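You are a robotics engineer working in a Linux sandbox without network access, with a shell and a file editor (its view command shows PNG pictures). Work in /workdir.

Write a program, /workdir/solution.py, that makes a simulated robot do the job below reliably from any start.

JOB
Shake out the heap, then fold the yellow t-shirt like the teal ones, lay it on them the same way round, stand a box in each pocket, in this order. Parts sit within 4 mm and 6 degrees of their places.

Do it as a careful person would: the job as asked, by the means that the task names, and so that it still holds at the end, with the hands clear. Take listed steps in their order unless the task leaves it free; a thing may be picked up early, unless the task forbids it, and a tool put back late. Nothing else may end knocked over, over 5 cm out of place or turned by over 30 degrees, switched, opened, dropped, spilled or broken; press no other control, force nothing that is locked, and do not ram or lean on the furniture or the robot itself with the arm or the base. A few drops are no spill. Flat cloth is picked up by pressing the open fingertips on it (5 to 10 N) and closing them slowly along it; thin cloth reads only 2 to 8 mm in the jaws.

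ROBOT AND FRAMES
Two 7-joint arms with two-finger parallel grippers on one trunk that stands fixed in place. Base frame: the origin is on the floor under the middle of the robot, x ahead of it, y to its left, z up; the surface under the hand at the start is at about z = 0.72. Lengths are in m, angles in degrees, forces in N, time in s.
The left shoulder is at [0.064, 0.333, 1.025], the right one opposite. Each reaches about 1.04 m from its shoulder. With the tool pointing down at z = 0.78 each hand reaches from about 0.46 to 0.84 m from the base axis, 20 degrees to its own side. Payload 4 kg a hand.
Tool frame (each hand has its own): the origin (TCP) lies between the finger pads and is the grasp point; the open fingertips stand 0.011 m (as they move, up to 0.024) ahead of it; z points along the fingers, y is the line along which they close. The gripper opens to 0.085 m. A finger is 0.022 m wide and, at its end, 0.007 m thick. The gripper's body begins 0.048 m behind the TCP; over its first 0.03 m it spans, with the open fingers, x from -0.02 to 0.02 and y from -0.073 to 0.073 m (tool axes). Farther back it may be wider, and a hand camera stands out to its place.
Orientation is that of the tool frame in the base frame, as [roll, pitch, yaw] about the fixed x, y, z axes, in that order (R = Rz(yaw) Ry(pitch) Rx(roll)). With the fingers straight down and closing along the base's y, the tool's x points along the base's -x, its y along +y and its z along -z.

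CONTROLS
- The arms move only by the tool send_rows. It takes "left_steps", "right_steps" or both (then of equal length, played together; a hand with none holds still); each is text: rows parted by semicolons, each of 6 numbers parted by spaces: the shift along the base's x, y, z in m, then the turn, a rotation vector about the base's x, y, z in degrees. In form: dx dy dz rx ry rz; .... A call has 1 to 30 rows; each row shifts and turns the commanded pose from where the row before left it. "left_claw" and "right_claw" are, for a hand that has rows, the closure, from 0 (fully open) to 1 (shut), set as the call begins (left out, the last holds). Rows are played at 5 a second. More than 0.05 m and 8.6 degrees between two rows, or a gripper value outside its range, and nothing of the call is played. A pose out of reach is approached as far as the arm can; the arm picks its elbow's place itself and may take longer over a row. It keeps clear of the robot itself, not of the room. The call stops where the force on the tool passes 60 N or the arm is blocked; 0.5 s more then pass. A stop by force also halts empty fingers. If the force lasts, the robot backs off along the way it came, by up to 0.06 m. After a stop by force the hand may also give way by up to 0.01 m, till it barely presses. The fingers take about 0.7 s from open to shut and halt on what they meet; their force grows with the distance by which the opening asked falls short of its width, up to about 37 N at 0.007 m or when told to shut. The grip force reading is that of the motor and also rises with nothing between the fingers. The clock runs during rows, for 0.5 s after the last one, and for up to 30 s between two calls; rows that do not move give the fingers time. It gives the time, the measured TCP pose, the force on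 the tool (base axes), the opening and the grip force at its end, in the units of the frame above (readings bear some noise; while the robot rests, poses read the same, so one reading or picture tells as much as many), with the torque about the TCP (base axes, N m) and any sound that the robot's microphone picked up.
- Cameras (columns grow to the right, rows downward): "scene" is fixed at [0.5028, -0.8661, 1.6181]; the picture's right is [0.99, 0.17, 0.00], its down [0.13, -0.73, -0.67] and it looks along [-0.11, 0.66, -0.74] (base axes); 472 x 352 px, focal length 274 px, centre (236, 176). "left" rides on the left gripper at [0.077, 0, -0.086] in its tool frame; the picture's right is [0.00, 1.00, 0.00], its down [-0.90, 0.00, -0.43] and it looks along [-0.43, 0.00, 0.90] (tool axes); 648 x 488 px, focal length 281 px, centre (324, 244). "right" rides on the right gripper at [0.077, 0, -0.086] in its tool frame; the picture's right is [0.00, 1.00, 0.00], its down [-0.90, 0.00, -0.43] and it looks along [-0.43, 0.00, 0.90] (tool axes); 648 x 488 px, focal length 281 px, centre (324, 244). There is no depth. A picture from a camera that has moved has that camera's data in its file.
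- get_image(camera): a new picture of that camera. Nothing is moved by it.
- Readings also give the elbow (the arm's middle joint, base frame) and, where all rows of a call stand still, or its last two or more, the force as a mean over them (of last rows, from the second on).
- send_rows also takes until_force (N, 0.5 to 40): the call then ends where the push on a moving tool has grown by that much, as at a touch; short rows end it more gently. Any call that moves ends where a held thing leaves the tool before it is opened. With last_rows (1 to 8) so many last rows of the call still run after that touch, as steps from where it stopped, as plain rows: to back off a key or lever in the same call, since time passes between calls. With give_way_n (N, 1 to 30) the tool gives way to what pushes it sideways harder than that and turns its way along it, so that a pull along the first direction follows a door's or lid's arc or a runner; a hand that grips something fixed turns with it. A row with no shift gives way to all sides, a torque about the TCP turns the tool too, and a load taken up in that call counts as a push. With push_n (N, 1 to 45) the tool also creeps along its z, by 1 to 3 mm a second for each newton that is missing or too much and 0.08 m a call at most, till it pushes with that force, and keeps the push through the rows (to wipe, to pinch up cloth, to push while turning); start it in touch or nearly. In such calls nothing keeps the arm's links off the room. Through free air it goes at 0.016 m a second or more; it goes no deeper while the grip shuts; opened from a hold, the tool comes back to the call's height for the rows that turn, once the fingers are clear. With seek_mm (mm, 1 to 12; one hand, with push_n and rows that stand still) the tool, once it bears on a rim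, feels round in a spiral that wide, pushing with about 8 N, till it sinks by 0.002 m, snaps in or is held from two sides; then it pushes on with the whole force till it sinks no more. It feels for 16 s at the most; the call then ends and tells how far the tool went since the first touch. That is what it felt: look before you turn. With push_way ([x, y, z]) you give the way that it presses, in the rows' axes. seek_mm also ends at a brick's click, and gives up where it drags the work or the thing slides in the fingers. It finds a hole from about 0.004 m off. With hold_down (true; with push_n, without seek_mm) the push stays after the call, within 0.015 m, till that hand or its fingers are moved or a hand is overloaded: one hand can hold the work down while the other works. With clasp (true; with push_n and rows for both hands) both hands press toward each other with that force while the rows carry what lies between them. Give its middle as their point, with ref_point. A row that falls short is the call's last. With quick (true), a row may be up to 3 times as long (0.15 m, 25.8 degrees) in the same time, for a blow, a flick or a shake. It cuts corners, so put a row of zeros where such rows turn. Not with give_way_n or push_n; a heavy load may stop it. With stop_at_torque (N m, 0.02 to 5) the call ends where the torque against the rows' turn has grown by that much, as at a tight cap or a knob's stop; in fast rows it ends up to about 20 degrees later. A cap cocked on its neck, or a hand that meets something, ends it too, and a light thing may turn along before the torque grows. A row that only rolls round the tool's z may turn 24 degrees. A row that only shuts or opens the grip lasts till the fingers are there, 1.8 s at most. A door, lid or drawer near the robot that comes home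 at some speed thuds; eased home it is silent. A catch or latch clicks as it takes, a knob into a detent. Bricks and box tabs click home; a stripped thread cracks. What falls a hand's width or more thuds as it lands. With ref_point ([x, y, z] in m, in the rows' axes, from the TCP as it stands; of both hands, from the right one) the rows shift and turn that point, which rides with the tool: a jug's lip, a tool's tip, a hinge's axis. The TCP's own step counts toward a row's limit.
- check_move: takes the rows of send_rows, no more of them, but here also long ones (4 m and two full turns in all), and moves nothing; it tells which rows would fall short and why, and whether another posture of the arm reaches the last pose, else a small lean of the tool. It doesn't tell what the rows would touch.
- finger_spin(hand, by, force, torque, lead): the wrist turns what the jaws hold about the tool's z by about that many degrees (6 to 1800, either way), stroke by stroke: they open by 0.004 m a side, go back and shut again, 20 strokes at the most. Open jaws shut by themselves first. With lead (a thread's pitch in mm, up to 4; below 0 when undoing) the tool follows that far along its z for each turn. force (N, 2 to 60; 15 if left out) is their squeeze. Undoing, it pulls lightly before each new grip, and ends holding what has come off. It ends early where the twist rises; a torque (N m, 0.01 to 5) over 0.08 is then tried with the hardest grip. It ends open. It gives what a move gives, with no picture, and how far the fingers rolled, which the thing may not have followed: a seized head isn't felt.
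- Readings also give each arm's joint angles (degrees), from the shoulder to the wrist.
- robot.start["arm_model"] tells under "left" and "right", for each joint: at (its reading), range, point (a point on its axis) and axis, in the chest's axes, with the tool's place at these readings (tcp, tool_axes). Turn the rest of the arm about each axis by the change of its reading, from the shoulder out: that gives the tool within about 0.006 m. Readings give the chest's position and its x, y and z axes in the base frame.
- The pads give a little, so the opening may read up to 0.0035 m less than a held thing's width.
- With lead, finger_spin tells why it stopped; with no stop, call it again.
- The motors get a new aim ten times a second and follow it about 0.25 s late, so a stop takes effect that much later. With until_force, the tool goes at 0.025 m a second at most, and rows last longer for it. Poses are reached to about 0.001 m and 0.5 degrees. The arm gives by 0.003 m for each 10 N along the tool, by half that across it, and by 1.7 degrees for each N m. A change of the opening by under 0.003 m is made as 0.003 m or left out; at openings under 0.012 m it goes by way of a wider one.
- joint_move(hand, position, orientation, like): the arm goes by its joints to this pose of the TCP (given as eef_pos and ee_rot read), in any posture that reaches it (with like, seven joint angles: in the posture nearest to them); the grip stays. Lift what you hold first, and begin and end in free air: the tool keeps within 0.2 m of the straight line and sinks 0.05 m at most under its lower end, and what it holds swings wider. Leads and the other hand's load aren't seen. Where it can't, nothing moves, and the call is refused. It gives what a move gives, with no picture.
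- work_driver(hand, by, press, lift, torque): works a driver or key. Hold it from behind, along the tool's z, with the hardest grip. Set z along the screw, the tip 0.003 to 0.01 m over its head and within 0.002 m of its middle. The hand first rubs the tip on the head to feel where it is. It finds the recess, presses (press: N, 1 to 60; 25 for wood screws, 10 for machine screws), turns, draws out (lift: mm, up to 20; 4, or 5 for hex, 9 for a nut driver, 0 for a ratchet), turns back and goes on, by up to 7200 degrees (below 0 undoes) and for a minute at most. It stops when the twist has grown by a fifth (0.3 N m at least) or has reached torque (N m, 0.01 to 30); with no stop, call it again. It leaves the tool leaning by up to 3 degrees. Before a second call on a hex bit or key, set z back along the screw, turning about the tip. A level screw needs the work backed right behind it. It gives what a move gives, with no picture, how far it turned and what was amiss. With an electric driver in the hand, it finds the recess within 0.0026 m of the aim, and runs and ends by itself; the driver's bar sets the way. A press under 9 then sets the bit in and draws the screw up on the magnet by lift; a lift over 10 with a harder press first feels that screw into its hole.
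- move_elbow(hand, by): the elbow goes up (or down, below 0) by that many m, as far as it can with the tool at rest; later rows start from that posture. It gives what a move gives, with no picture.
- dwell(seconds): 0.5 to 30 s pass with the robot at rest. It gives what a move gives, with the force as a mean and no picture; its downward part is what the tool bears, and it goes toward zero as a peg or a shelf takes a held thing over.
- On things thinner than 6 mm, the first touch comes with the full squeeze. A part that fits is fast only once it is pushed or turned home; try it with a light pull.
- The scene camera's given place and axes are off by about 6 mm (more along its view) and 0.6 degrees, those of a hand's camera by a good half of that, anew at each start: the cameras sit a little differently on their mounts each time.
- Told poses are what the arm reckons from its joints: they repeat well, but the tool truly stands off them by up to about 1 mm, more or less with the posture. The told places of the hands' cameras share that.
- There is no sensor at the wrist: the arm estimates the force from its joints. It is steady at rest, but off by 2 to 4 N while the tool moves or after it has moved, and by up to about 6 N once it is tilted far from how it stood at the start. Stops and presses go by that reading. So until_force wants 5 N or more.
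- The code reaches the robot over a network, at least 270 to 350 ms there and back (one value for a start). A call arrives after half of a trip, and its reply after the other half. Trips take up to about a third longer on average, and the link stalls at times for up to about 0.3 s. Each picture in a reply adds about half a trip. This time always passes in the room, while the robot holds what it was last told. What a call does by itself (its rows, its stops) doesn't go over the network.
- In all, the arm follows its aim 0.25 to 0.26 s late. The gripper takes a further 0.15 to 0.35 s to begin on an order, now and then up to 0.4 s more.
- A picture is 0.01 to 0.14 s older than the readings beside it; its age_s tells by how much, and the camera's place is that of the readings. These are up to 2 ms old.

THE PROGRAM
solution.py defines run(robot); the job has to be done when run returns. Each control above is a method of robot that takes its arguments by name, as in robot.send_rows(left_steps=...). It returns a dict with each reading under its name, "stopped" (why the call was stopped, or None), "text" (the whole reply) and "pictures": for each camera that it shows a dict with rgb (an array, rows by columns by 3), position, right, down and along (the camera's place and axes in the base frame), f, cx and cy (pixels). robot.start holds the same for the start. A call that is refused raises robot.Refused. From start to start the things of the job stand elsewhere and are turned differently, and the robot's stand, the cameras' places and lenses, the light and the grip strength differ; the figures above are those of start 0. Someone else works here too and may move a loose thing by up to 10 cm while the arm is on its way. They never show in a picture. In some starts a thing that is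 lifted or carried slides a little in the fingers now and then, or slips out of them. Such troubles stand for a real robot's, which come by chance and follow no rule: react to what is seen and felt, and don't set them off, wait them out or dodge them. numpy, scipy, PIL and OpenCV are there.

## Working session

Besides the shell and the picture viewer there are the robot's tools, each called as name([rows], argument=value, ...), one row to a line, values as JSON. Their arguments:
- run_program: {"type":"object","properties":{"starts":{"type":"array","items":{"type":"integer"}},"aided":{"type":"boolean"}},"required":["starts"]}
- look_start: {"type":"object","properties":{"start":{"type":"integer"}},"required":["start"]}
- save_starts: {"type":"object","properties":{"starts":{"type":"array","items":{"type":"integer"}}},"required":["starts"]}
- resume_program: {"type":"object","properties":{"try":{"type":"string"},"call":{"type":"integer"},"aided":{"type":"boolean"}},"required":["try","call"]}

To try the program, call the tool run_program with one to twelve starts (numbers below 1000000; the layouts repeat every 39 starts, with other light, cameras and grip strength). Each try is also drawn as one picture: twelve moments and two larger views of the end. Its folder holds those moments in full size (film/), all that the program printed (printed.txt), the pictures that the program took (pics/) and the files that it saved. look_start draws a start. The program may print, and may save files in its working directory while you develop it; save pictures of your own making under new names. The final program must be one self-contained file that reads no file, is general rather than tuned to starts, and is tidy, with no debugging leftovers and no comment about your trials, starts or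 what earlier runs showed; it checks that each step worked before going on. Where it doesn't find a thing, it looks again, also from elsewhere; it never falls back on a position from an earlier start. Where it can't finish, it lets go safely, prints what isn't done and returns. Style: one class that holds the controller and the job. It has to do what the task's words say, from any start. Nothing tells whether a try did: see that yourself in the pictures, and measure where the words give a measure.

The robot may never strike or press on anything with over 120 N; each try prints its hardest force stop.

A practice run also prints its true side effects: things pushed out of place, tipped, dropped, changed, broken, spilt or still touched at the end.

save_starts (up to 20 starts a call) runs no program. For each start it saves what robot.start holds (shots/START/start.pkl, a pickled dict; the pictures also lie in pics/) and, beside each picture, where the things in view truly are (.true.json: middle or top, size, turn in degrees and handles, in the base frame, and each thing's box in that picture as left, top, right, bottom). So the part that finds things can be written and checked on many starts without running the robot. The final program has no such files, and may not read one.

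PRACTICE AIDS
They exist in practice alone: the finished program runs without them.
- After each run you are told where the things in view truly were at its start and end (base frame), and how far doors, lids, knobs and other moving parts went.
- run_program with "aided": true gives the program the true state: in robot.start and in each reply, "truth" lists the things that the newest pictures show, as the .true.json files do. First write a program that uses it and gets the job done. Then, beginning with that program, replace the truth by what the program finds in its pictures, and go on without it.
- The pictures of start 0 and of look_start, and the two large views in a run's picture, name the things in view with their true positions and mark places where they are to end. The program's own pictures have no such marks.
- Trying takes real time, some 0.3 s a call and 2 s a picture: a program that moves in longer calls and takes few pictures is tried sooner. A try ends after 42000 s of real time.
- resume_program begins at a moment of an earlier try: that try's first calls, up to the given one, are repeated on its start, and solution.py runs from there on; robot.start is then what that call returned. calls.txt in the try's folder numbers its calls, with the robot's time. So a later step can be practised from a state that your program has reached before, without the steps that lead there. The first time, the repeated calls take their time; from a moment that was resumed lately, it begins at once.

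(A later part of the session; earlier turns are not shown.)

```bash
cd /workdir; cat dev/src/b_cloth.py
```

```text
    # ------------------------------------------------------------------ looking about

    def see_pile(self, near, distance):
        """The teal pile's middle, length, width and collar direction, or None."""
        self.stand({"right": self.view_pose("right", near, distance, 6)})
        pile = self.patch(self.picture("right"), self.is_teal, self.at(near, PILE_TOP - 0.008), half=0.6, least=0.02)
        if not (pile and pile.whole):
            return None
        middle, sizes, angle = cv2.minAreaRect(pile.outline[:, :2].astype(np.float32))
        up = self.way(angle if sizes[0] > sizes[1] else angle + 90)
        badge = pile.points[pile.colour[:, 0] > pile.colour[:, 1]]
        crease = badge.mean(0) - pile.centre if len(badge) > 30 else -X
        return SimpleNamespace(middle=self.at(middle, PILE_TOP), up=-np.sign(up @ crease) * up,
                               length=max(sizes), width=min(sizes))

    def survey(self):
        """Finds the pile, and from it the clear table on its left where the shirt is worked."""
        spots = [self.at(spot, TABLE) for spot in ((0.52, -0.33), (0.65, -0.3), (0.42, -0.3), (0.55, -0.1), (0.55, -0.55))]
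        self.swing_to("left", self.view_pose("left", np.array([0.62, 0.35, TABLE]), 0.6))
        self.swing_to("right", self.view_pose("right", spots[0], 0.6, 6))
        pile = next(filter(None, (self.see_pile(spot, 0.6) for spot in spots)), None)
        if pile is None:
            raise self.Failed("the teal pile is not to be seen")
        self.pile, self.collar = pile.middle, pile.up
        front = self.pile[0] - 0.255
        self.near = float(np.clip(0.31, front + 0.005, front + 0.04))
        self.area = np.array([self.near + BODY_LENGTH / 2, self.pile[1] + 0.45, TABLE])

    def parked(self, hand):
        if hand == "right":
            return self.view_pose(hand, self.pile, 0.42, 6)
        place = np.array([0.42, self.area[1] + 0.42, 1.05])
        return self.plan(hand, [(place, -Z)], self.azimuth(place - SHOULDER[hand]) + 90)[0]

    def see_shirt(self):
        """The shirt from above. Looks where it should be, then round about, and centres it."""
        spots = [self.area + shift for shift in (0 * X, 0.15 * X + 0.25 * Y, -0.1 * X + 0.25 * Y, -0.25 * Y)]
        for _ in range(7):
            spot = spots.pop(0)
            self.stand({"left": self.view_pose("left", spot, 0.58), "right": self.parked("right")})
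            shirt = self.patch(self.picture("left"), self.is_yellow, spot + 0.003 * Z, half=0.7)
            if shirt and shirt.whole and np.linalg.norm(shirt.centre - spot) < 0.16:
                return shirt
            if shirt:
                spots.insert(0, self.at(shirt.centre, TABLE))
            if not spots:
                break
        raise self.Failed("the yellow shirt is not to be seen")

    # ------------------------------------------------------------------ handling cloth

    def pinch(self, plans, inward, opening=0.035, level=TABLE):
        """Presses the open fingertips on the cloth at each plan's first pose and shuts them."""
        hands = list(plans)
        for attempt in range(3):
            ways = {}
            for h in hands:
                pose = plans[h][0] + np.r_[0.006 * attempt * inward[h], 0, 0, 0]
                pose[2] = level + 0.0015 - 0.0008 * attempt + self.finger_drop(self.frame(pose[3:]), opening)
                ways[h] = [pose + np.r_[height * Z, 0, 0, 0] for height in (0.02 if attempt else 0.08, 0.01, 0.003, 0)]
            if attempt:
                self.jaws(dict.fromkeys(hands, opening))
            self.go(ways, dict.fromkeys(hands, opening))
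            self.note("press")
            self.jaws(dict.fromkeys(hands, 0))
            self.move({h: [self.shifted(h, 0.012 * Z)] for h in hands}, rest=1)
            self.note("pinched")
            hands = [h for h in hands if not self.holds(h)]
            if not hands:
                return
        raise self.Failed("the fingers did not catch the cloth")

    def holds(self, hand):
        return 0.0011 < self.gap(hand) < 0.028

    def carry(self, ways, **options):
        self.go(ways, **options)
        if not all(self.holds(h) for h in ways):
            raise self.Failed("the cloth slipped from the fingers")

    def release(self, strokes, opening=0.03, rise=0.004):
        """Opens, strokes each edge down the given way, and rises."""
        self.jaws(dict.fromkeys(strokes, opening))
        self.go({h: [self.eased(h, stroke + rise * Z), self.eased(h, stroke + 0.06 * Z),
                     self.eased(h, stroke + 0.13 * Z - 0.04 * X * (self.pose(h)[0] > self.pile[0]))]
                 for h, stroke in strokes.items()}, step=0.03)

    def shake(self, hands):
        """Flicks what hangs from the hands up and down, and lets it come to rest."""
        flick = [[-0.04, 0, 0.08], [0, 0, 0], [0.04, 0, -0.08], [0, 0, 0]]
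        rows = np.pad(np.array(flick * 2 + [[0, 0, 0]] * 3, float), ((0, 0), (0, 3)))
        if self.send(dict.fromkeys(hands, rows), quick=True) or not all(self.holds(h) for h in hands):
            raise self.Failed("the cloth slipped from the fingers")

    def stretch(self):
        """Draws the hands apart till the cloth between them is taut."""
        self.move({h: [self.shifted(h, 0.03 * SIDE[h] * Y)] for h in HANDS}, step=0.005, until_force=5)
        self.note("stretch")
        self.carry({h: [self.shifted(h, -0.003 * SIDE[h] * Y)] for h in HANDS})

    def hang_and_drag(self, tip):
        """Lifts the shirt by one tip, shakes it, and draws it out leftward along the table."""
        middle = self.area
        grasp = self.at(tip.place + 0.022 * tip.inward, TABLE)
        hand = "left" if grasp[1] > self.area[1] - 0.12 else "right"
        line = [(-0.23, 1.23), (-0.20, 1.15), (0.15, 0.80), (0.225, TABLE + 0.015)]
        points = [(grasp, -Z), (self.at(0.75 * grasp + 0.25 * middle, 1.05), -Z), (self.at(middle - 0.04 * X, 1.33), -Z)]
        points += [(self.at(middle + y * Y, z), -Z) for y, z in line]
        plan = self.plan(hand, points, self.azimuth(tip.inward) + 90, slack=45)
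        if hand == "right":
            self.stand({"left": self.parked("left")})
        self.pinch({hand: plan}, {hand: tip.inward})
        self.carry({hand: [plan[1], plan[2] + np.r_[0.04, 0, -0.08, 0, 0, 0]]})
        self.shake([hand])
        self.carry({hand: plan[3:]}, step=0.04)
        self.release({hand: 0.01 * Y})

    def hang(self, grasps, height):
        """Lifts the shirt by two (place, inward) grasps at the table's near side, stretches it and shakes it."""
        grasps = dict(zip(HANDS, sorted(grasps, key=lambda grasp: -grasp[0][1])))
        left, right = (grasps[h][0] for h in HANDS)
        span = np.linalg.norm(left - right) - 0.01
        turn = np.clip(90 - self.azimuth(left - right), -60, 60)
        line = [((left + right)[0] / 4 + self.near / 2, 0.65 * height), (self.near - 0.02, height)]
        plans = {}
        for h in HANDS:
            points = [(np.array([x, self.area[1] + SIDE[h] * span / 2, TABLE + z]), -Z, turn) for x, z in line]
            plans[h] = self.plan(h, [(self.at(grasps[h][0], TABLE), -Z)] + points, -turn, slack=30, camera=SIDE[h] * Y)
        self.pinch(plans, {h: grasps[h][1] for h in HANDS})
        self.carry({h: plans[h][1:] for h in HANDS})
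        self.stretch()
        self.shake(HANDS)
        self.note("hanging")

    def lay(self, line, step=0.04):
        """Takes both hands along a line of (x from the near side, height over the table)."""
        self.carry({h: [self.fit(h, np.array([self.near + x, self.fingertips(h)[1], TABLE + z]), -Z, self.pose(h)[3])[0]
                        for x, z in line] for h in HANDS}, step=step)

    # ------------------------------------------------------------------ shaking out

    def best_tip(self, shirt, frame, face_up, laid):
        """The tip to lift the shirt by: the wearer's left sleeve if that can be told, else one of
        the two ends that it was laid by, else a sharp corner that sticks out, rather a far one."""
        tips = self.corners(shirt) or self.corners(shirt, bluntest=179)
        if frame:
            way = 0.4 * frame.up + (-frame.across if face_up else frame.across)
        elif laid:
            way = self.chance.choice([1, -1]) * Y + 0.2 * X
        else:
            return max(tips, key=lambda t: np.linalg.norm(t.place - shirt.centre) + 0.12 * t.place[0]
                       - 0.0004 * max(t.angle, 80))
        return max(tips, key=lambda t: t.place @ way)

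    def lay_by_sleeves(self, shirt):
        """Hangs the drawn-out shirt by its two ends and lays it down away from the robot. The hands
        back up as they land, so that the collar, which hangs over, comes to lie outward."""
        tips = self.corners(shirt)
        first = max(tips, key=lambda t: t.place[1])
        second = max(tips, key=lambda t: np.linalg.norm(t.place - first.place) - 0.27 * t.place[0])
        self.hang([(t.place + 0.02 * t.inward, t.inward) for t in (first, second)], 0.40)
        self.lay([(-0.06, 0.33), (0.17, 0.11), (0.24, 0.09)])
        self.lay([(0.24, 0.085), (0.235, 0.06), (0.205, 0.012), (0.25, 0.012)], step=0.025)
        self.release(dict.fromkeys(HANDS, 0 * X))

    def draw_by_shoulders(self, shirt, neck):
        """Draws the shoulders away from the hem, low over the table, till no pleat is left."""
        body = shirt.points[shirt.points[:, 0] < shirt.points[:, 0].min() + 0.15]
        x = max(body[:, 0].min(), self.near - 0.01) + BODY_LENGTH - 0.045
        plans, inward = {}, {}
        for h, i in zip(HANDS, (len(neck.line) - 33, 32)):
            inward[h] = np.cross(Z, self.unit(neck.line[i + 8] - neck.line[i - 8]))
            grasp = self.at(neck.line[i] + 0.016 * inward[h], TABLE)
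            goal = np.array([x, body[:, 1].mean() + 0.113 * SIDE[h], TABLE])
            points = [(grasp, -Z), (0.7 * grasp + 0.3 * goal + 0.035 * Z, -Z), (0.1 * grasp + 0.9 * goal + 0.025 * Z, -Z),
                      (goal + 0.012 * Z, self.slant(-X, 15))]
            plans[h] = self.plan(h, points, 0, slack=30, camera=SIDE[h] * Y)
        self.pinch(plans, inward)
        self.carry({h: plans[h][1:] for h in HANDS}, step=0.025)
        self.note("drawn")
        self.release(dict.fromkeys(HANDS, 0.025 * X))

    def lies_flat(self, shirt, hem, neck):
        """Whether the whole body lies open and square, with both sleeves out."""
        across, length = self.local(neck.origin, hem)
        reach = self.local(shirt.outline, hem)[0] - across
        self.note(f"flat across={across:.3f} length={length:.3f} reach={reach.min():.3f} {reach.max():.3f}")
        return (self.body_cover(shirt, hem) > 0.94 and max(hem.missing) < 0.02 and hem.skew < 0.1
                and abs(across) < 0.03 and length > 0.405 and min(reach.max(), -reach.min()) > 0.2)

    def shake_out(self):
        """Works the shirt till it lies flat on its face, collar away. Returns it, and its frame."""
        done = [None]
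        for _ in range(self.v.get("turns", 14)):
            shirt = self.see_shirt()
            hem = self.find_hem(shirt)
            neck = self.find_neck(shirt) if shirt.area > 0.055 else None
            face_up = (hem and self.print_share(shirt, hem, 0.15, 0.35) > 0.02
                       or neck and self.print_share(shirt, neck, -0.24, -0.08) > 0.02)
            spread = neck and neck.up[0] > 0.8 and not face_up
            self.note(f"state last={done[-1]} area={shirt.area:.3f} up={face_up} " + (f"neck={neck.rough:.4f} " if neck else "") + (
                f"miss={np.round(hem.missing, 3)} rough={hem.rough:.3f} w={hem.width:.3f} skew={hem.skew:.2f} "
                f"cover={self.body_cover(shirt, hem):.3f}" if hem else ""))
            if spread and hem and self.lies_flat(shirt, hem, neck):
                up = self.unit(neck.origin - hem.origin)
                return shirt, SimpleNamespace(origin=hem.origin, up=up, across=np.cross(Z, up))
            try:
                if spread and done[-2:] != ["draw", "draw"]:
                    self.draw_by_shoulders(shirt, neck)
                    done.append("draw")
                elif done[-1] == "drag" and len(self.corners(shirt)) > 1:
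                    self.lay_by_sleeves(shirt)
                    done.append("lay")
                else:
                    self.hang_and_drag(self.best_tip(shirt, hem or neck, face_up, done[-1] == "lay"))
                    done.append("drag")
            except self.Failed as trouble:
                print(trouble)
                self.let_go()
                done.append(None)
        raise self.Failed("the shirt would not lie flat")

    def let_go(self):
        """Lowers whatever cloth is still held onto the clear table, opens and rises."""
        holding = [h for h in HANDS if self.holds(h)]
        empty = [h for h in HANDS if h not in holding]
        if empty:
            self.move({h: [self.eased(h, 0.05 * Z), self.parked(h)] for h in empty})
        if holding:
            middle = np.mean([self.fingertips(h) for h in holding], axis=0)
            if middle[2] > TABLE + 0.08:
                shift = self.at(self.area - middle, 0)
                self.move({h: [self.eased(h, shift), self.eased(h, shift + (TABLE + 0.08 - middle[2]) * Z)]
                           for h in holding})
            self.jaws(dict.fromkeys(holding, 0.04))
            self.move({h: [self.eased(h, 0.12 * Z)] for h in holding})

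    # ------------------------------------------------------------------ folding

    def arc(self, grasp, landing, height, lean, side_lean=0 * X):
        """Fingertip points that turn a flap over from grasp to landing."""
        back = self.unit(self.at(grasp - landing, 0))
        points = []
        for share in np.linspace(0, 1, 9):
            place = grasp + (landing - grasp) * (1 - np.cos(np.pi * share)) / 2 + height * np.sin(np.pi * share) * Z
            points.append((place, self.unit(self.slant(back, lean * share) + side_lean)))
        return points

    def edge(self, shirt, frame, side, v, band=0.012):
        """How far the outline reaches to one side at the height v."""
        us, vs = self.local(shirt.outline, frame)
        there = abs(vs - v) < band
        if not there.any():
            raise self.Failed("the shirt is not where it was")
        return (side * us[there]).max()

    def fold_side(self, shirt, frame, side):
        """Turns one side over by its hem corner and its sleeve. Returns the shirt as it then lies."""
        outward = side * frame.across
        us, vs = self.local(shirt.outline, frame)
        below, opening, low, stroke = self.v["sleeve"]
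        sleeve = min(vs[np.argmax(side * us + 0.35 * vs - 9 * (vs < 0.22))] - below, 0.35)
        spots = []
        for v, lands in ((0.028, 0.012), (sleeve, low + 0.004 * (side < 0))):
            u = self.edge(shirt, frame, side, v, 0.004) - 0.4 * opening
            base = self.at(frame.origin + v * frame.up, TABLE)
            spots.append(self.arc(base + u * outward, base + (2 * FOLD_LINE - u + 0.35 * opening) * outward + lands * Z,
                                  0.75 * (u - FOLD_LINE), 45))
        spots.sort(key=lambda points: -points[0][0][0])
        far = "left" if outward[1] > 0 else "right"
        plans = {h: self.plan(h, points, self.azimuth(outward), slack=45, camera=X)
                 for h, points in zip((far, OTHER[far]), spots)}
        self.pinch(plans, dict.fromkeys(plans, -outward), opening)
        self.carry({h: plan[1:] for h, plan in plans.items()})
        self.release(dict.fromkeys(plans, -stroke * outward))
        shirt = self.see_shirt()
        self.profile(shirt, frame)
        edges = np.array([self.edge(shirt, frame, side, v) for v in np.arange(0.03, 0.38, 0.03)])
        if abs(edges - FOLD_LINE + 0.005).max() > 0.03:
            raise self.Failed("the side did not fold straight")
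        return shirt

    def end(self, shirt, frame, sign, u, band=0.012):
        """How far the outline reaches toward the collar (sign 1) or the hem (-1), at u across."""
        us, vs = self.local(shirt.outline, frame)
        there = abs(us - u) < band
        if not there.any():
            raise self.Failed("the shirt is not where it was")
        return sign * (sign * vs[there]).max()

    def profile(self, shirt, frame):
        us, vs = self.local(shirt.outline, frame)
        ticks = np.arange(vs.min() + 0.02, vs.max() - 0.01, 0.045)
        self.note(f"v {vs.min():.3f} {vs.max():.3f} u+ {[int(1000 * self.edge(shirt, frame, 1, v)) for v in ticks]} u- {[int(1000 * self.edge(shirt, frame, -1, v)) for v in ticks]}")

    def fold_half(self, shirt, frame):
        """Turns the hem end over onto the shoulders. Returns the shirt as it then lies."""
        line = (self.end(shirt, frame, -1, 0, 0.06) + self.end(shirt, frame, 1, 0, 0.08)) / 2 - 0.016
        middle = np.median([self.edge(shirt, frame, 1, v) - self.edge(shirt, frame, -1, v) for v in (0.05, 0.15, 0.25, 0.35)]) / 2
        plans = {}
        for h in HANDS:
            side = SIDE[h] * np.sign(frame.across[1])
            u = side * (self.edge(shirt, frame, side, 0.03) - 0.018)
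            v = self.end(shirt, frame, -1, u, 0.004) + 0.014
            base = self.at(frame.origin + u * frame.across, TABLE)
            landing = self.at(frame.origin + (middle + side * 0.074) * frame.across, TABLE + 0.028) + (2 * line - v - 0.015) * frame.up
            points = self.arc(base + v * frame.up, landing, 0.7 * (line - v), 30, -0.2 * SIDE[h] * Y)
            plans[h] = self.plan(h, points, self.azimuth(frame.up), slack=15, camera=SIDE[h] * Y)
        self.pinch(plans, dict.fromkeys(plans, frame.up), opening=0.04, level=TABLE + 0.001)
        self.carry({h: plan[1:] for h, plan in plans.items()})
        self.release(dict.fromkeys(HANDS, 0.02 * frame.up), rise=0.012)
        shirt = self.see_shirt()
        self.profile(shirt, frame)
        return shirt

    def fold(self, shirt, frame):
        self.profile(shirt, frame)
        for side in (1, -1):
            shirt = self.fold_side(shirt, frame, side)
        shirt = self.fold_half(shirt, frame)
        packet = self.rectangle(shirt, frame.up)
        self.note(f"packet {packet}")
        if not (0.195 < packet.length < 0.255 and 0.16 < packet.width < 0.215 and packet.filled > 0.82):
            raise self.Failed("the shirt did not fold neatly")
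        return shirt, packet

    def rectangle(self, patch, up):
        """The smallest rectangle round a patch, as a frame at its middle that points about the way of up."""
        middle, sizes, angle = cv2.minAreaRect(patch.outline[:, :2].astype(np.float32))
        quarters = round((self.azimuth(up) - angle) / 90)
        up = self.way(angle + 90 * quarters)
        return SimpleNamespace(origin=self.at(middle, patch.centre[2]), up=up, across=np.cross(Z, up), length=sizes[quarters % 2],
                               width=sizes[1 - quarters % 2], filled=patch.area / np.prod(sizes))

    def lay_on_pile(self, shirt, packet):
        """Lifts the folded shirt by the middle of its crease, turns it, and lays it out over the pile
        from the collar end, so that its front comes to lie on top."""
        pile = self.see_pile(self.pile, 0.42)
        self.note(f"pile {pile}")
        opening, inset, low, stroke, wipe = self.v["lay"]
        bite = inset + opening / 2
        hang = packet.length - bite
        turn = self.wrap(self.azimuth(-pile.up) - self.azimuth(packet.up))
        grasp = self.at(packet.origin + (self.end(shirt, packet, -1, 0) + inset) * packet.up, TABLE)
        foot = pile.middle + pile.up * (packet.length / 2 + 0.004)
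        aloft = self.at(grasp + 0.6 * hang * packet.up, PILE_TOP + hang + 0.07)
        points = [(grasp, -Z), (grasp + 0.25 * hang * packet.up + 0.6 * hang * Z, -Z), (aloft, -Z),
                  (self.at(self.pile + 0.24 * Y, aloft[2]), -Z, turn),
                  (foot + (hang + 0.07) * Z, -Z, turn),
                  (foot + (hang + 0.015) * Z, -Z, turn),
                  (foot - 0.5 * hang * pile.up + 0.6 * hang * Z, -Z, turn),
                  (foot - 0.9 * hang * pile.up + 0.25 * hang * Z, self.slant(pile.up, 15), turn),
                  (foot - hang * pile.up + low * Z, self.slant(pile.up, 30), turn)]
        plan = self.plan("right", points, self.azimuth(packet.up), camera=-Y)
        self.stand({"left": self.parked("left")})
        self.pinch({"right": plan}, {"right": packet.up}, opening=opening, level=TABLE + 0.002)
        self.carry({"right": plan[1:5]}, step=0.035, rest=4)
        self.carry({"right": plan[5:]}, step=0.025)
        self.note("laid")
        self.picture("scene")
        self.release({"right": -stroke * pile.up}, opening=0.035)
        self.show(pile)
        if wipe:
            crease = pile.middle - pile.up * packet.length / 2
            plan = self.plan("right", [(crease + x * pile.up + z * Z, -Z) for x, z in
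                                       ((0.07, 0.1), (0.07, 0.045), (0.045, wipe + 0.008), (0.012, wipe), (0.012, 0.1))], 90, camera=X)
            self.go({"right": [p - np.r_[0.011 * Z, 0, 0, 0] for p in plan]}, {"right": MAX_OPENING}, step=0.02)
            self.show(pile)

    def show(self, pile):
        self.stand({"right": self.view_pose("right", self.pile, 0.42, 6)})
        patch = self.patch(self.picture("right"), self.is_yellow, self.pile + 0.015 * Z, half=0.4)
        r = self.rectangle(patch, pile.up)
        self.note(f"on pile {((r.origin - pile.middle) * 1e3).round()} turn {self.azimuth(r.up):.0f} {r.length:.3f} {r.width:.3f} {r.filled:.2f}")
        self.go({"left": [self.fit("left", self.pile + [0, 0.24, 0.06], self.slant(-Y, 63), 90)[0]]})
        self.picture("left")
        self.go({"left": [self.parked("left")]})
```

```bash
cd /workdir; cat dev/src/c_see.py dev/src/d_boxes.py
```

```text
    # ------------------------------------------------------------------ measuring pockets and boxes

    @staticmethod
    def read(image, pixels):
        """A one-channel image's values at any array of pixels."""
        return ndimage.map_coordinates(image, [pixels[..., 1], pixels[..., 0]], order=1, mode="nearest")

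    @staticmethod
    def in_view(picture, pixels, rows=CLEAR_ROWS):
        return (pixels.min(-1) > 2) & (pixels[..., 0] < 2 * picture.cx - 3) & (pixels[..., 1] < rows)

    def edge_pixels(self, picture, points, along, inside):
        """Where points on edges appear, and the ways across these edges, away from inside."""
        pixels = self.project(picture, points)
        normals = (self.project(picture, points + 0.001 * along) - pixels)[..., ::-1] * [1, -1]
        normals *= np.sign(((pixels - self.project(picture, inside)) * normals).sum(-1, keepdims=True))
        return pixels, normals / (np.linalg.norm(normals, axis=-1, keepdims=True) + 1e-9)

    def fit_edges(self, pictures, shade, model, spread, reaches):
        """Changes a model, by about `spread` at most, till its edges lie where a shade of the pictures
        falls off. Returns the change, and the share of the edges that were found in their places."""
        change, share = np.zeros(len(spread)), 0.0
        for reach in reaches:
            steps, found = np.arange(-reach, reach + 0.1, 0.25), []
            for picture in pictures:
                pixels, normals, used = model(change, picture)
                values = self.read(getattr(picture, shade), pixels[:, None] + steps[:, None] * normals[:, None])
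                fall = -4 * ndimage.gaussian_filter1d(values, 2, order=1, mode="nearest")
                peak = np.argmax(fall * (1 - 0.5 * (steps / reach) ** 2), axis=1)
                found.append((pixels + steps[peak, None] * normals, normals, used, used & (fall.max(1) > 0.02)))

            def misses(c):
                return np.concatenate([((model(c, picture)[0] - pixels) * normals).sum(1)[clear]
                                       for picture, (pixels, normals, _, clear) in zip(pictures, found)])

            change = least_squares(lambda c: np.r_[misses(c), 0.5 * c / spread], change, x_scale=spread,
                                   loss="cauchy", f_scale=reach / 3, max_nfev=15).x
            share = (abs(misses(change)) < 1).sum() / max(sum(used.sum() for _, _, used, _ in found), 1)
        return change, share

    def pockets(self, block):
        """The middles of the pockets' floors. A block is x, y, z and yaw."""
        return block[:3] - POCKET_DEPTH * Z + POCKETS @ self.upright(block[3]).T

    @staticmethod
    def upright(yaw):
        return Rotation.from_euler("z", yaw, degrees=True).as_matrix()

    def rim_edges(self, picture, block):
        """The edges of the block's grey top. Beyond each lies a darker wall, or else a paler floor."""
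        axes = self.upright(block[3])
        outward = np.repeat([X, -X, Y, -Y], 5, axis=0)
        along = np.cross(Z, outward)
        ring = outward / 2 + along * np.tile(np.linspace(-0.36, 0.36, 5), 4)[:, None]
        points = block[:3] + np.vstack([*(POCKETS[:, None] + ring * POCKET), BLOCK_MIDDLE + ring * BLOCK]) @ axes.T
        beyond = np.vstack([-outward] * len(POCKETS) + [outward]) @ axes.T
        wall = ((picture.position - points) * beyond).sum(1, keepdims=True) / (picture.position[2] - block[2])
        pixels, normals = self.edge_pixels(picture, points, np.cross(Z, beyond), points - 0.01 * beyond * np.sign(wall))
        hidden = sum(self.read(picture.orange, pixels + step * normals) for step in (-4, 0, 4)) > 0
        return pixels, normals, self.in_view(picture, pixels) & ~hidden & (abs(wall[:, 0] - 0.035) > 0.045)

    def refit_block(self, pictures, block, spread, reaches):
        change, share = self.fit_edges(pictures, "brightness", lambda c, p: self.rim_edges(p, block + c),
                                       np.array([spread, spread, 0.0005, 300 * spread]), reaches)
        return block + change, share

    def find_block(self, picture, near, yaw):
        """The block's rough place: where its pockets are pale, or hold boxes, and all round them is dark."""
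        points, colour = self.top_view(picture, self.at(near, POCKET_RIM), 0.25)
        pale = np.minimum(ndimage.uniform_filter(colour[..., 0], 4), 0.9)

        def beside(image, offset):
            return np.roll(image, -np.round(offset[:2] / 0.002).astype(int), (0, 1))

        options = []
        for turned in yaw + np.arange(-15, 16, 3.0):
            axes = self.upright(turned)
            hole = np.min([pale - (beside(pale, d) + beside(pale, -d)) / 2 for d in (axes * (POCKET / 2 + 0.009)).T[:2]], 0)
            score = np.sum([np.minimum(beside(hole, middle), 0.25) for middle in POCKETS @ axes.T], 0)
            score = ndimage.uniform_filter(score, 5)
            options.append((score.max(), np.r_[points.reshape(-1, 3)[score.argmax()], turned]))
        score, block = max(options, key=lambda option: option[0])
        return block if score > 0.8 else None

    def box_edges(self, picture, centre, axes, rows=CLEAR_ROWS):
        """Points on the edges of a box, or of many, and which of them lie on its outline."""
        sides = np.array([np.roll([0, a, b], k) for k in range(3) for a in (1, -1) for b in (1, -1)]).repeat(5, 0)
        along = 1.0 - abs(sides)
        points = (sides / 2 + along * np.tile(np.linspace(-0.4, 0.4, 5), 12)[:, None]) * (BOX - 2 * BOX_ROUNDING)
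        centre, turned = centre[..., None, :], np.swapaxes(axes, -1, -2)
        facing = ((picture.position - centre) @ axes * sides > BOX / 2).sum(-1)
        points = centre + points @ turned
        pixels, normals = self.edge_pixels(picture, points, along @ turned, centre)
        pixels += normals * BOX_ROUNDING * picture.f / ((points - picture.position) @ picture.along)[..., None]
        sunk = (points - self.block[:3]) @ self.upright(self.block[3]) - BLOCK_MIDDLE
        sunk = (abs(sunk) < BLOCK / 2)[..., :2].all(-1) & (sunk[..., 2] < 0.003)
        return pixels, normals, (facing == 1) & ~sunk & self.in_view(picture, pixels, rows)

    def refit_box(self, pictures, box, spread, reaches=(6, 4, 2, 2), rows=CLEAR_ROWS):
        """The box moved onto its outline in the pictures; spread is in m and degrees, in its own axes."""
        def moved(change):
            return (box.centre + box.axes @ change[:3],
                    box.axes @ Rotation.from_rotvec(change[3:], degrees=True).as_matrix())

        change, share = self.fit_edges(pictures, "unprinted", lambda c, p: self.box_edges(p, *moved(c), rows),
                                       np.array(spread, float), reaches)
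        centre, axes = moved(change)
        return SimpleNamespace(centre=centre, axes=axes, share=share)

    def resting(self, yaws, tilts=(90,)):
        """The axes of a box that stands, or is tipped onto its back or its side, at each yaw."""
        rests = Rotation.from_rotvec([0 * X] + [tilt * way for tilt in tilts for way in (X, Y)], degrees=True).as_matrix()
        return np.array([self.upright(yaw) @ rest for rest in rests for yaw in yaws])

    def find_box(self, pictures, foot):
        """The box whose outline fits the pictures best near a point on the surface, or None.
        On the block it may hang in a pocket at any slant."""
        ticks = np.arange(-0.021, 0.022, 0.003)
        lifts, tilts = ((0, -0.012), (90, 25, -25, 55, -55)) if foot[2] == POCKET_RIM else ((0.002,), (90,))
        places = foot + np.stack(np.meshgrid(ticks, ticks, lifts), -1).reshape(-1, 3)
        masks = [ndimage.gaussian_filter(picture.orange, 1) for picture in pictures]
        guesses = []
        for axes in self.resting(range(0, 180, 12), tilts):
            centres, score = places + abs(axes[2]) @ BOX / 2 * Z, 0
            for picture, mask in zip(pictures, masks):
                pixels, normals, used = self.box_edges(picture, centres, axes)
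                step = 2 * self.read(mask, pixels - 3 * normals) - self.read(mask, pixels + 3 * normals)
                score = score + (step * used).sum(1) / np.maximum(used.sum(1), 20)
            guesses.append((score.max(), SimpleNamespace(centre=centres[score.argmax()], axes=axes)))
        guesses.sort(key=lambda guess: -guess[0])
        box = max((self.refit_box(pictures, guess, [0.005] * 3 + [6] * 3) for _, guess in guesses[:5]),
                  key=lambda box: box.share)
        if self.top_sign(pictures, box) < (0 if box.axes[2, 2] < 0.7 else -0.5):
            box.axes = box.axes * [1, -1, -1]
        return box if box.share > 0.5 else None

    def top_sign(self, pictures, box):
        """Above zero where the print is the right way up: the stack of wafers on a broad face
        narrows upward, and the barcode on a narrow face is at the bottom."""
        marks = {0: [(0, u, v) for u in (-0.005, 0, 0.005) for v in (-0.022, -0.019)],
                 1: [(u, 0, v) for u, v in ((-0.01, -0.007), (-0.01, -0.004), (0.01, -0.007), (0.01, -0.004),
                                            (-0.003, 0.012), (0.003, 0.012))]}
        signs = []
        for picture in pictures:
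            view = self.unit(picture.position - box.centre) @ box.axes
            k = int(abs(view[1]) > abs(view[0]))
            face = np.array(marks[k]) + np.sign(view[k]) * BOX[k] / 2 * np.eye(3)[k]
            pale, plain = (self.read(picture.redness, self.project(picture, box.centre + face * flip @ box.axes.T)).mean()
                           for flip in ([1, 1, 1], [1, 1, -1]))
            signs.append((plain - pale) / (plain + pale + 0.1) * (abs(view[k]) > 0.3))
        return np.mean(signs)

    def orange(self, pictures, points):
        """Which points are orange in every picture that shows them, glare aside, and in half of them at least."""
        shown, red, other = np.zeros((3,) + points.shape[:-1])
        for picture in pictures:
            pixels = self.project(picture, points)
            inside, orange = self.in_view(picture, pixels), self.read(picture.orange, pixels) > 0.5
            shown += inside
            red += inside & orange
            other += inside & ~orange & (self.read(picture.glare, pixels) < 0.5)
        return (shown > 1) & (2 * red >= shown) & (other == 0)

    # ------------------------------------------------------------------ looking at pockets and boxes

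    def look(self, target, offset, yaw=180):
        """A picture of the target by the right hand's camera, from about that offset and at about that yaw.
        No two looks are from quite the same place, so that glare never hides a thing for long."""
        offset = offset + np.r_[self.chance.uniform(-0.02, 0.02, 2), 0]
        grids = np.meshgrid(np.arange(30, 331, 15.0), np.arange(-45, 46, 5.0), np.arange(-60, 46, 5.0), [0, 0.04, 0.08, 0.14])
        *angles, drawn = (g.ravel() for g in grids)
        angles = np.transpose(angles)
        axes = self.frame(angles)
        camera = target + offset + drawn[:, None] * self.unit(self.at(SHOULDER["right"] + 0.45 * X - target, 0) + 1e-6)
        ray = ((target - camera)[:, None] @ axes)[:, 0]
        down, across = np.degrees(np.arctan2(ray[:, :2], ray[:, 2:])).T
        tcp = camera - axes @ CAMERA
        cost = (10 * self.strain("right", tcp, axes) + abs(down + 8) + 0.4 * abs(across) + 300 * drawn
                + 0.15 * abs(angles[:, 0] - yaw) + 0.2 * np.hypot(angles[:, 1], angles[:, 2]))
        self.stand({"right": np.c_[tcp, angles][np.argmin(cost)]})
        return self.picture("right")

    def calibrate(self):
        """Finds the block, and from differently turned pictures of it, how the camera sits on the hand."""
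        yaw = self.azimuth(self.collar) - 90
        near = self.at(self.pile - 0.19 * self.collar, POCKET_RIM)
        for height in (0.32, 0.38, 0.44):
            pictures = [self.look(near, height * Z)]
            block = self.find_block(pictures[0], near, yaw)
            if block is None:
                continue
            near = block[:3] + self.upright(block[3]) @ BLOCK_MIDDLE
            pictures += [self.look(near, np.array([x, y, 0.21]), turn)
                         for x, y, turn in ((0.02, 0.12, 255), (0.08, 0, 180), (0.02, -0.1, 105))]
            change, share = self.fit_edges(
                pictures, "brightness", lambda c, p: self.rim_edges(self.remounted(p, c[4:]), block + c[:4]),
                np.array([0.005, 0.005, 0.001, 1] + [0.004] * 3 + [0.005] * 3), (14, 10, 6, 4, 2, 2))
            self.note(f"calib {(block + change[:4]).round(4)} {change[4:].round(4)} {share:.2f}")
            if share > 0.6:
                self.block = self.first_block = block + change[:4]
                self.mount["right"] = change[4:]
                return
        raise self.Failed("the pockets are not to be seen")

    def see_pockets(self):
        """Checks the block's place. Returns the pictures, and which pockets hold a box as they should."""
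        for _ in range(3):
            pictures = [self.look(self.pockets(self.block).mean(0), np.array([0.02, y, 0.27])) for y in (0.07, -0.07)]
            block, share = self.refit_block(pictures, self.block, 0.002, (5, 3, 2))
            self.note(f"pockets {(block - self.block).round(4)} {share:.2f}")
            if share > 0.5:
                self.block, self.collar = block, self.way(block[3] + 90)
                self.pile = self.at(block[:3] + 0.22 * self.collar, PILE_TOP)
                return pictures, np.array([self.sits(pictures, k) for k in range(len(POCKETS))])
            block = self.find_block(self.look(self.block[:3], 0.4 * Z), self.block, self.block[3])
            if block is not None:
                self.block = self.refit_block(pictures, block, 0.005, (8, 5, 3))[0]
        raise self.Failed("the pockets are not to be seen")

    def seat(self, block, pocket, turn=0):
        """The pose of a box that stands in a pocket."""
        return SimpleNamespace(centre=self.pockets(block)[pocket] + BOX[2] / 2 * Z, axes=self.upright(block[3] + turn),
                               pocket=pocket, turn=turn, cost=3 * pocket)

    def sits(self, pictures, pocket):
        """Whether a box stands upright on the pocket's floor."""
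        seat = self.seat(self.block, pocket)
        if not self.orange(pictures, seat.centre + np.outer([0, 0.01, 0.02], Z)).any():
            return False
        box = self.refit_box(pictures, seat, [0.002] * 3 + [0.5] * 3)
        off, turn = self.mismatch(box, seat)
        self.note(f"sits {pocket} [{off * 1e3:.1f}] {turn:.1f} {box.share:.2f}")
        return box.share > 0.75 and off < 0.007 and turn < 8

    @staticmethod
    def mismatch(box, other):
        """How far the tops of two boxes are apart, and by how much one is turned against the other."""
        apart = box.centre - other.centre + (box.axes - other.axes)[:, 2] * BOX[2] / 2
        return np.linalg.norm(apart), np.degrees(Rotation.from_matrix(other.axes.T @ box.axes).magnitude())
< truncated lines 241-244 >
        axes, heights = self.upright(self.block[3]), np.full(points.shape[:2], TABLE)
        things = [(self.at(self.block, 0) + 0.163 * axes[:, 1], (0.25, 0.39), POCKET_RIM), (self.pile, (0.21, 0.25), PILE_TOP + 0.04)]
        things += [(floor, BOX[:2], SEATED_TOP) for floor in self.pockets(self.block)[seated]]
        for middle, size, top in things:
            heights[(abs((points - middle) @ axes[:, :2]) < np.array(size) / 2).all(-1)] = top
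        points[..., 2] = heights
        return points

    def loose(self, pictures, ground):
        """Where on the ground loose boxes are, and a point under each."""
        raised = ndimage.maximum_filter(ground[..., 2] == SEATED_TOP, 11)
        covered = self.orange(pictures, ground + 0.02 * Z) & ~raised
        depth, feet = ndimage.gaussian_filter(0.002 * ndimage.distance_transform_edt(covered), 2), []
        while depth.max() > 0.008:
            feet.append(ground.reshape(-1, 3)[depth.argmax()])
            depth[np.linalg.norm((ground - feet[-1])[..., :2], axis=-1) < 0.036] = 0
        return covered, feet

    def survey_boxes(self, pictures, ground):
        """Looks for loose boxes to the tray's right, and failing that on it and to its left."""
        for y in (-0.24, 0, 0.26):
            pictures = pictures + [self.look(self.at(self.pile + [x, y, 0], TABLE), np.array([0, side, 0.46]))
                                   for x, side in ((-0.14, -0.07), (0.06, -0.07), (0.06, 0.1), (-0.14, 0.1))]
            covered, feet = self.loose(pictures, ground)
            if feet:
                return covered, sorted(feet, key=lambda foot: (-foot[2], foot[0]))
        raise self.Failed("no box is to be seen for the empty pockets")

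    def see_box(self, foot, ground):
        """The box near a point, or None, and the ground that its neighbours cover."""
        pictures = [self.look(foot + 0.03 * Z, np.array([x, y, 0.24])) for x, y in ((-0.06, 0.08), (0.04, 0.02), (-0.03, -0.09))]
        covered, feet = self.loose(pictures, ground)
        feet = [f for f in feet if np.linalg.norm((f - foot)[:2]) < 0.035]
        return (self.find_box(pictures, feet[0]) if feet else None), covered

    # ------------------------------------------------------------------ handling boxes

    def tool_for(self, box, grasp):
        """The TCP and the tool's axes that go with a box's pose, for a grasp in the box's frame."""
        return box.centre + (box.axes @ grasp.tcp[..., None])[..., 0], box.axes @ grasp.axes

    def grasps(self):
        """All grasps near an end of a box, across its width or its depth."""
        angles = np.array([(yaw, 0, lean) for yaw in (0, 90, 180, 270) for lean in range(-174, 181, 6)], float)
        axes = self.frame(angles)
        end = np.where(abs(angles[:, 2:]) > 90, -Z, Z)
        return SimpleNamespace(tcp=end * (BOX[2] / 2 - 0.017) - 0.012 * axes[..., 2], axes=axes,
                               width=abs(axes[..., 1]) @ BOX, lean=np.minimum(abs(angles[:, 2]), 180 - abs(angles[:, 2])))

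    def hindrance(self, box, grasps, play, heights):
        """For each grasp of a box, a cost that is zero where the arm reaches it and the hand, its jaws
        open by that much play, touches nothing."""
        tcp, axes = self.tool_for(box, grasps)
        finger = np.array([(x, s * y, z) for x in (-0.011, 0, 0.011) for s in (1, -1)
                           for y, z in ((0.002, 0.02), (0.007, 0.02), (0.008, 0), (0.012, -0.017), (0.026, -0.03))])
        body = [(x, y, -0.048) for x in (-0.02, 0.02) for y in np.linspace(-0.073, 0.073, 7)]
        body += [0.044 * self.way(a) + z * Z for a in range(0, 360, 45) for z in (-0.08, -0.12, -0.16)]
        body += [CAMERA + [x, y, z] for x in (-0.02, 0.02) for y in (-0.03, 0, 0.03) for z in (-0.02, 0.02)]
        spread = np.sign(finger * Y) * (grasps.width[:, None, None] + play) / 2
        points = tcp[:, None] + np.hstack([finger + spread, np.tile(body, (len(tcp), 1, 1))]) @ axes.transpose(0, 2, 1)
        depth = np.maximum(heights(points) + 0.001 - points[..., 2], 0).max(1)
        aloft = np.c_[tcp[:, :2], np.full(len(tcp), CARRY_HEIGHT)]
        return 1000 * depth + self.strain("right", tcp, axes) + self.strain("right", aloft, axes)

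    def goals(self, seated, heights):
        """Where a box may be put: into a pocket, or else on clear table, standing or lying, to be taken anew."""
        goals = [self.seat(self.block, k, turn) for k, floor in enumerate(self.pockets(self.block)) for turn in (0, 180)
                 if not seated[k] and heights(floor) <= POCKET_RIM]
        around = np.array([r * self.way(a) for r in (0.02, 0.05, 0.07) for a in range(0, 360, 20)])
        spots = [self.at(self.pile + [x, y, 0], TABLE) for y in (-0.33, -0.39) for x in np.arange(-0.2, 0.11, 0.05)]
        spots = [spot for spot in spots if heights(spot + around).max() == TABLE]
        for spot in sorted(spots, key=lambda spot: abs(np.linalg.norm((spot - SHOULDER["right"])[:2]) - 0.47))[:3]:
            goals += [SimpleNamespace(centre=spot + abs(axes[2]) @ BOX / 2 * Z, axes=axes, pocket=None,
                                      cost=100 + 100 * (axes[2, 2] < 0.5))
                      for axes in self.resting(range(0, 360, 30))]
        return goals

    def plan_box(self, box, covered, ground, seated):
        """The best (cost, grasp, goal) for a box."""
        own = (abs((ground + 0.02 * Z - box.centre) @ box.axes) < BOX / 2 + 0.006).all(-1)
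        others = ndimage.binary_opening(covered & ~own, iterations=3)
        tops = ndimage.maximum_filter(ground[..., 2] + 0.072 * others, 3)

        def heights(points):
            cells = np.clip(np.round((points - ground[0, 0])[..., :2] / 0.002).astype(int), 0, np.array(tops.shape) - 1)
            return tops[cells[..., 0], cells[..., 1]]

        grasps, options = self.grasps(), []
        taking = (30 * self.hindrance(box, grasps, 0.008, heights) + 0.4 * grasps.lean
                  + self.chance.uniform(0, 2, len(grasps.lean))
                  + np.minimum(5 * self.hindrance(box, grasps, 0.02, heights), 30))
        goals = self.goals(seated, heights)
        putting = [30 * self.hindrance(goal, grasps, 0.008, heights) for goal in goals]
        for goal, there in zip(goals, putting):
            better = [costs for other, costs in zip(goals, putting) if other.cost < goal.cost - 50]
            costs = taking + there + goal.cost + ((there + np.min(better, axis=0)).min() if better else 0)
            for k in np.argsort(costs)[:3]:
                grasp = SimpleNamespace(tcp=grasps.tcp[k], axes=grasps.axes[k], width=grasps.width[k])
                ends = [self.unwound("right", self.aloft(self.as_pose(*self.tool_for(b, grasp)))) for b in (box, goal)]
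                path = np.linspace(*ends, 7)
                cost = (costs[k] + 3 * self.strain("right", path[:, :3], self.frame(path[:, 3:])).max()
                        + 0.04 * sum(abs(end[3] - 180) for end in ends))
                options.append((cost, grasp, goal))
        return min(options, key=lambda option: option[0], default=(np.inf, None, None))

    @staticmethod
    def aloft(pose):
        return np.r_[pose[:2], CARRY_HEIGHT, pose[3:]]

    def see_held(self, picture, grasp):
        """Corrects the grasp by how the box shows between the fingers, and returns the box."""
        pose = self.pose("right")
        axes = self.frame(pose[3:]) @ grasp.axes.T
        closing = abs(grasp.axes[:, 1])
        spread = np.r_[0.005 - 0.004 * closing, 1 + 6 * closing]
        prior = SimpleNamespace(centre=pose[:3] - axes @ grasp.tcp, axes=axes)
        box = self.refit_box([picture], prior, spread, (36, 18, 8, 4, 3), rows=410)
        self.held(prior, box, grasp)
        if box.share < 0.4:
            raise self.Failed("the box is not held as it should be")
        grasp.tcp, grasp.axes = (pose[:3] - box.centre) @ box.axes, box.axes.T @ self.frame(pose[3:])
        return box

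    def feel_down(self, pose, force=7):
        """Goes down to a pose, or till something is touched. Returns by how much it stays above it."""
        for _ in range(2):
            self.move({"right": [pose]}, step=0.005, until_force=force)
            if self.pose("right")[2] - pose[2] < 0.004 or self.now["right_wrist_force"][2] > force - 3:
                break
        return self.pose("right")[2] - pose[2]

    def take_box(self, box, grasp):
        """Looks at the box once more from just above it, grips it lightly and lifts it."""
        up = box.axes[:, np.argmax(abs(box.axes[2]))]
        back = np.r_[0.05 * up * np.sign(up[2]), 0, 0, 0]
        pose = self.as_pose(*self.tool_for(box, grasp))
        self.stand({"right": self.aloft(pose + back)})
        self.go({"right": [pose + back]}, {"right": grasp.width + 0.016}, rest=1)
        seen = self.refit_box([self.picture("right")], box, [0.002] * 3 + [1] * 3, (14, 8, 4, 3), rows=410)
        self.note(f"hover {((seen.centre - box.centre) * 1e3).round(1)} {seen.share:.2f}")
        if seen.share < 0.45 or np.linalg.norm(seen.centre - box.centre) > 0.007:
            raise self.Failed("the box is no longer where it was")
        pose[:2] += (seen.centre - box.centre)[:2]
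        self.go({"right": [pose + back / 1.6]})
        if self.feel_down(pose) > 0.005:
            raise self.Failed("something is in the fingers' way")
        self.jaws({"right": grasp.width - SQUEEZE})
        self.jaws({"right": grasp.width - SQUEEZE}, rows=2)
        self.gripping = True
        self.go({"right": [pose + back / 2, self.aloft(pose + back)]}, step=0.03)
        self.see_held(self.picture("right"), grasp)

    def corner_first(self, seat, grasp):
        """Poses that dip one corner of the tilted box into the pocket, slide it into the pocket's corner,
        and there set the box upright. The tray is light, so the corner is chosen to nudge it back, if at all."""
        options = []
        for corner in np.array([(1, 1, 0), (1, -1, 0), (-1, 1, 0), (-1, -1, 0)]):
            nook = seat.centre + seat.axes @ (corner * POCKET / 2) + (POCKET_DEPTH - BOX[2] / 2) * Z
            poses = []
            for inset, height, tilted in ((5, 6, 1), (5, -5, 1), (5, -5.5, 1), (1.4, -6, 1), (1.4, -6, 1),
                                          (0.9, -6, 0.6), (0.5, -6, 0.3), (0.5, -6, 0), (1, -10, 0)):
                axes = seat.axes @ Rotation.from_rotvec(tilted * np.cross(Z, corner) * [11, 8, 0], degrees=True).as_matrix()
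                centre = nook + (height * Z - inset * seat.axes @ corner) / 1000 - axes @ ((corner - Z) * BOX / 2)
                poses.append(self.as_pose(*self.tool_for(SimpleNamespace(centre=centre, axes=axes), grasp)))
            strain = self.strain("right", poses[1][:3], self.frame(poses[1][3:]))
            drift = (self.block - self.first_block)[:3] @ seat.axes @ corner
            options.append((strain + 1000 * drift - 0.5 * corner @ grasp.axes[:, 0], poses))
        return min(options, key=lambda option: option[0])[1]

    def put_box(self, goal, grasp):
        """Lines the held box up with its goal by sight, lowers it, sees that it is there, and lets go."""
        def over(height):
            return self.as_pose(*self.tool_for(goal, grasp)) + np.r_[height * Z, 0, 0, 0]

        self.go({"right": [self.aloft(over(0))]}, step=0.035)
        for _ in range(5):
            aim = over(POCKET_DEPTH + 0.014)
            self.go({"right": [self.at_least(self.pose("right"), aim[2]), aim]}, step=0.02, rest=1)
            picture = self.picture("right")
            self.see_held(picture, grasp)
            if goal.pocket is None:
                if self.feel_down(over(-0.002)) < 0.009:
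                    return self.free_box(grasp)
                continue
            block, share = self.refit_block([picture], self.block, 0.001, (8, 4, 3))
            self.note(f"rim {((block - self.block) * 1e3).round(1)} {share:.2f}")
            if share < 0.3:
                raise self.Failed("the pockets are no longer where they were")
            goal = self.seat(block, goal.pocket, goal.turn)
            if np.linalg.norm(self.wrap(over(POCKET_DEPTH + 0.014) - aim) / [1, 1, 1, 1000, 1000, 1000]) > 0.008:
                continue
            self.go({"right": self.corner_first(goal, grasp)}, step=0.004)
            above = self.feel_down(over(0), force=12)
            box = self.refit_box([self.picture("right")], goal, [0.004] * 3 + [1] * 3, (18, 8, 4, 3), rows=410)
            off, turn = self.mismatch(box, goal)
            self.held(goal, box, grasp)
            self.note(f"above {above:.4f} off {off:.4f} turn {turn:.0f} {box.share:.2f}")
            if above < 0.008 and off < 0.009 and turn < 12 and box.share > 0.3:
                return self.free_box(grasp)
        raise self.Failed("the box would not go down into its place")

    @staticmethod
    def at_least(pose, z):
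        return np.r_[pose[:2], max(pose[2], z), pose[3:]]

    def free_box(self, grasp):
        self.jaws({"right": grasp.width + 0.01})
        self.gripping = False
        self.go({"right": [self.aloft(self.pose("right"))]}, step=0.025)

    def move_box(self, box, grasp, goal):
        """Takes a box to its goal. If that fails with the box in hand, puts it back where it was."""
        try:
            self.take_box(box, grasp)
            self.put_box(goal, grasp)
        except self.Failed as trouble:
            print(trouble)
            self.move({"right": [self.aloft(self.pose("right"))]}, step=0.025)
            if self.gripping and self.now["right_grip_force"] > 2:
                pose = self.as_pose(*self.tool_for(box, grasp))
                self.move({"right": [self.aloft(pose), pose + np.r_[0.04 * Z, 0, 0, 0]]}, step=0.03)
                self.feel_down(pose)
                self.free_box(grasp)
            self.gripping = False

    def is_seated(self, box):
        return any(off < 0.007 and turn < 8 for off, turn in (self.mismatch(box, self.seat(self.block, k, turn))
                                                               for k in range(len(POCKETS)) for turn in (0, 180)))

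    def fill_pockets(self):
        self.calibrate()
        for _ in range(12):
            pictures, seated = self.see_pockets()
            if seated.all():
                return
            ground = self.ground(seated)
            covered, feet = self.survey_boxes(pictures, ground)
            options = []
            for foot in feet:
                box, near = self.see_box(foot, ground)
                if box and not self.is_seated(box):
                    options.append((*self.plan_box(box, covered | near, ground, seated), box))
                    self.report(box, *options[-1][:3])
                    if options[-1][0] < 100:
                        break
            cost, grasp, goal, box = min(options, key=lambda option: option[0], default=(np.inf,) * 4)
            if cost < 600:
                self.move_box(box, grasp, goal)
        raise self.Failed("not every pocket holds a box")
```

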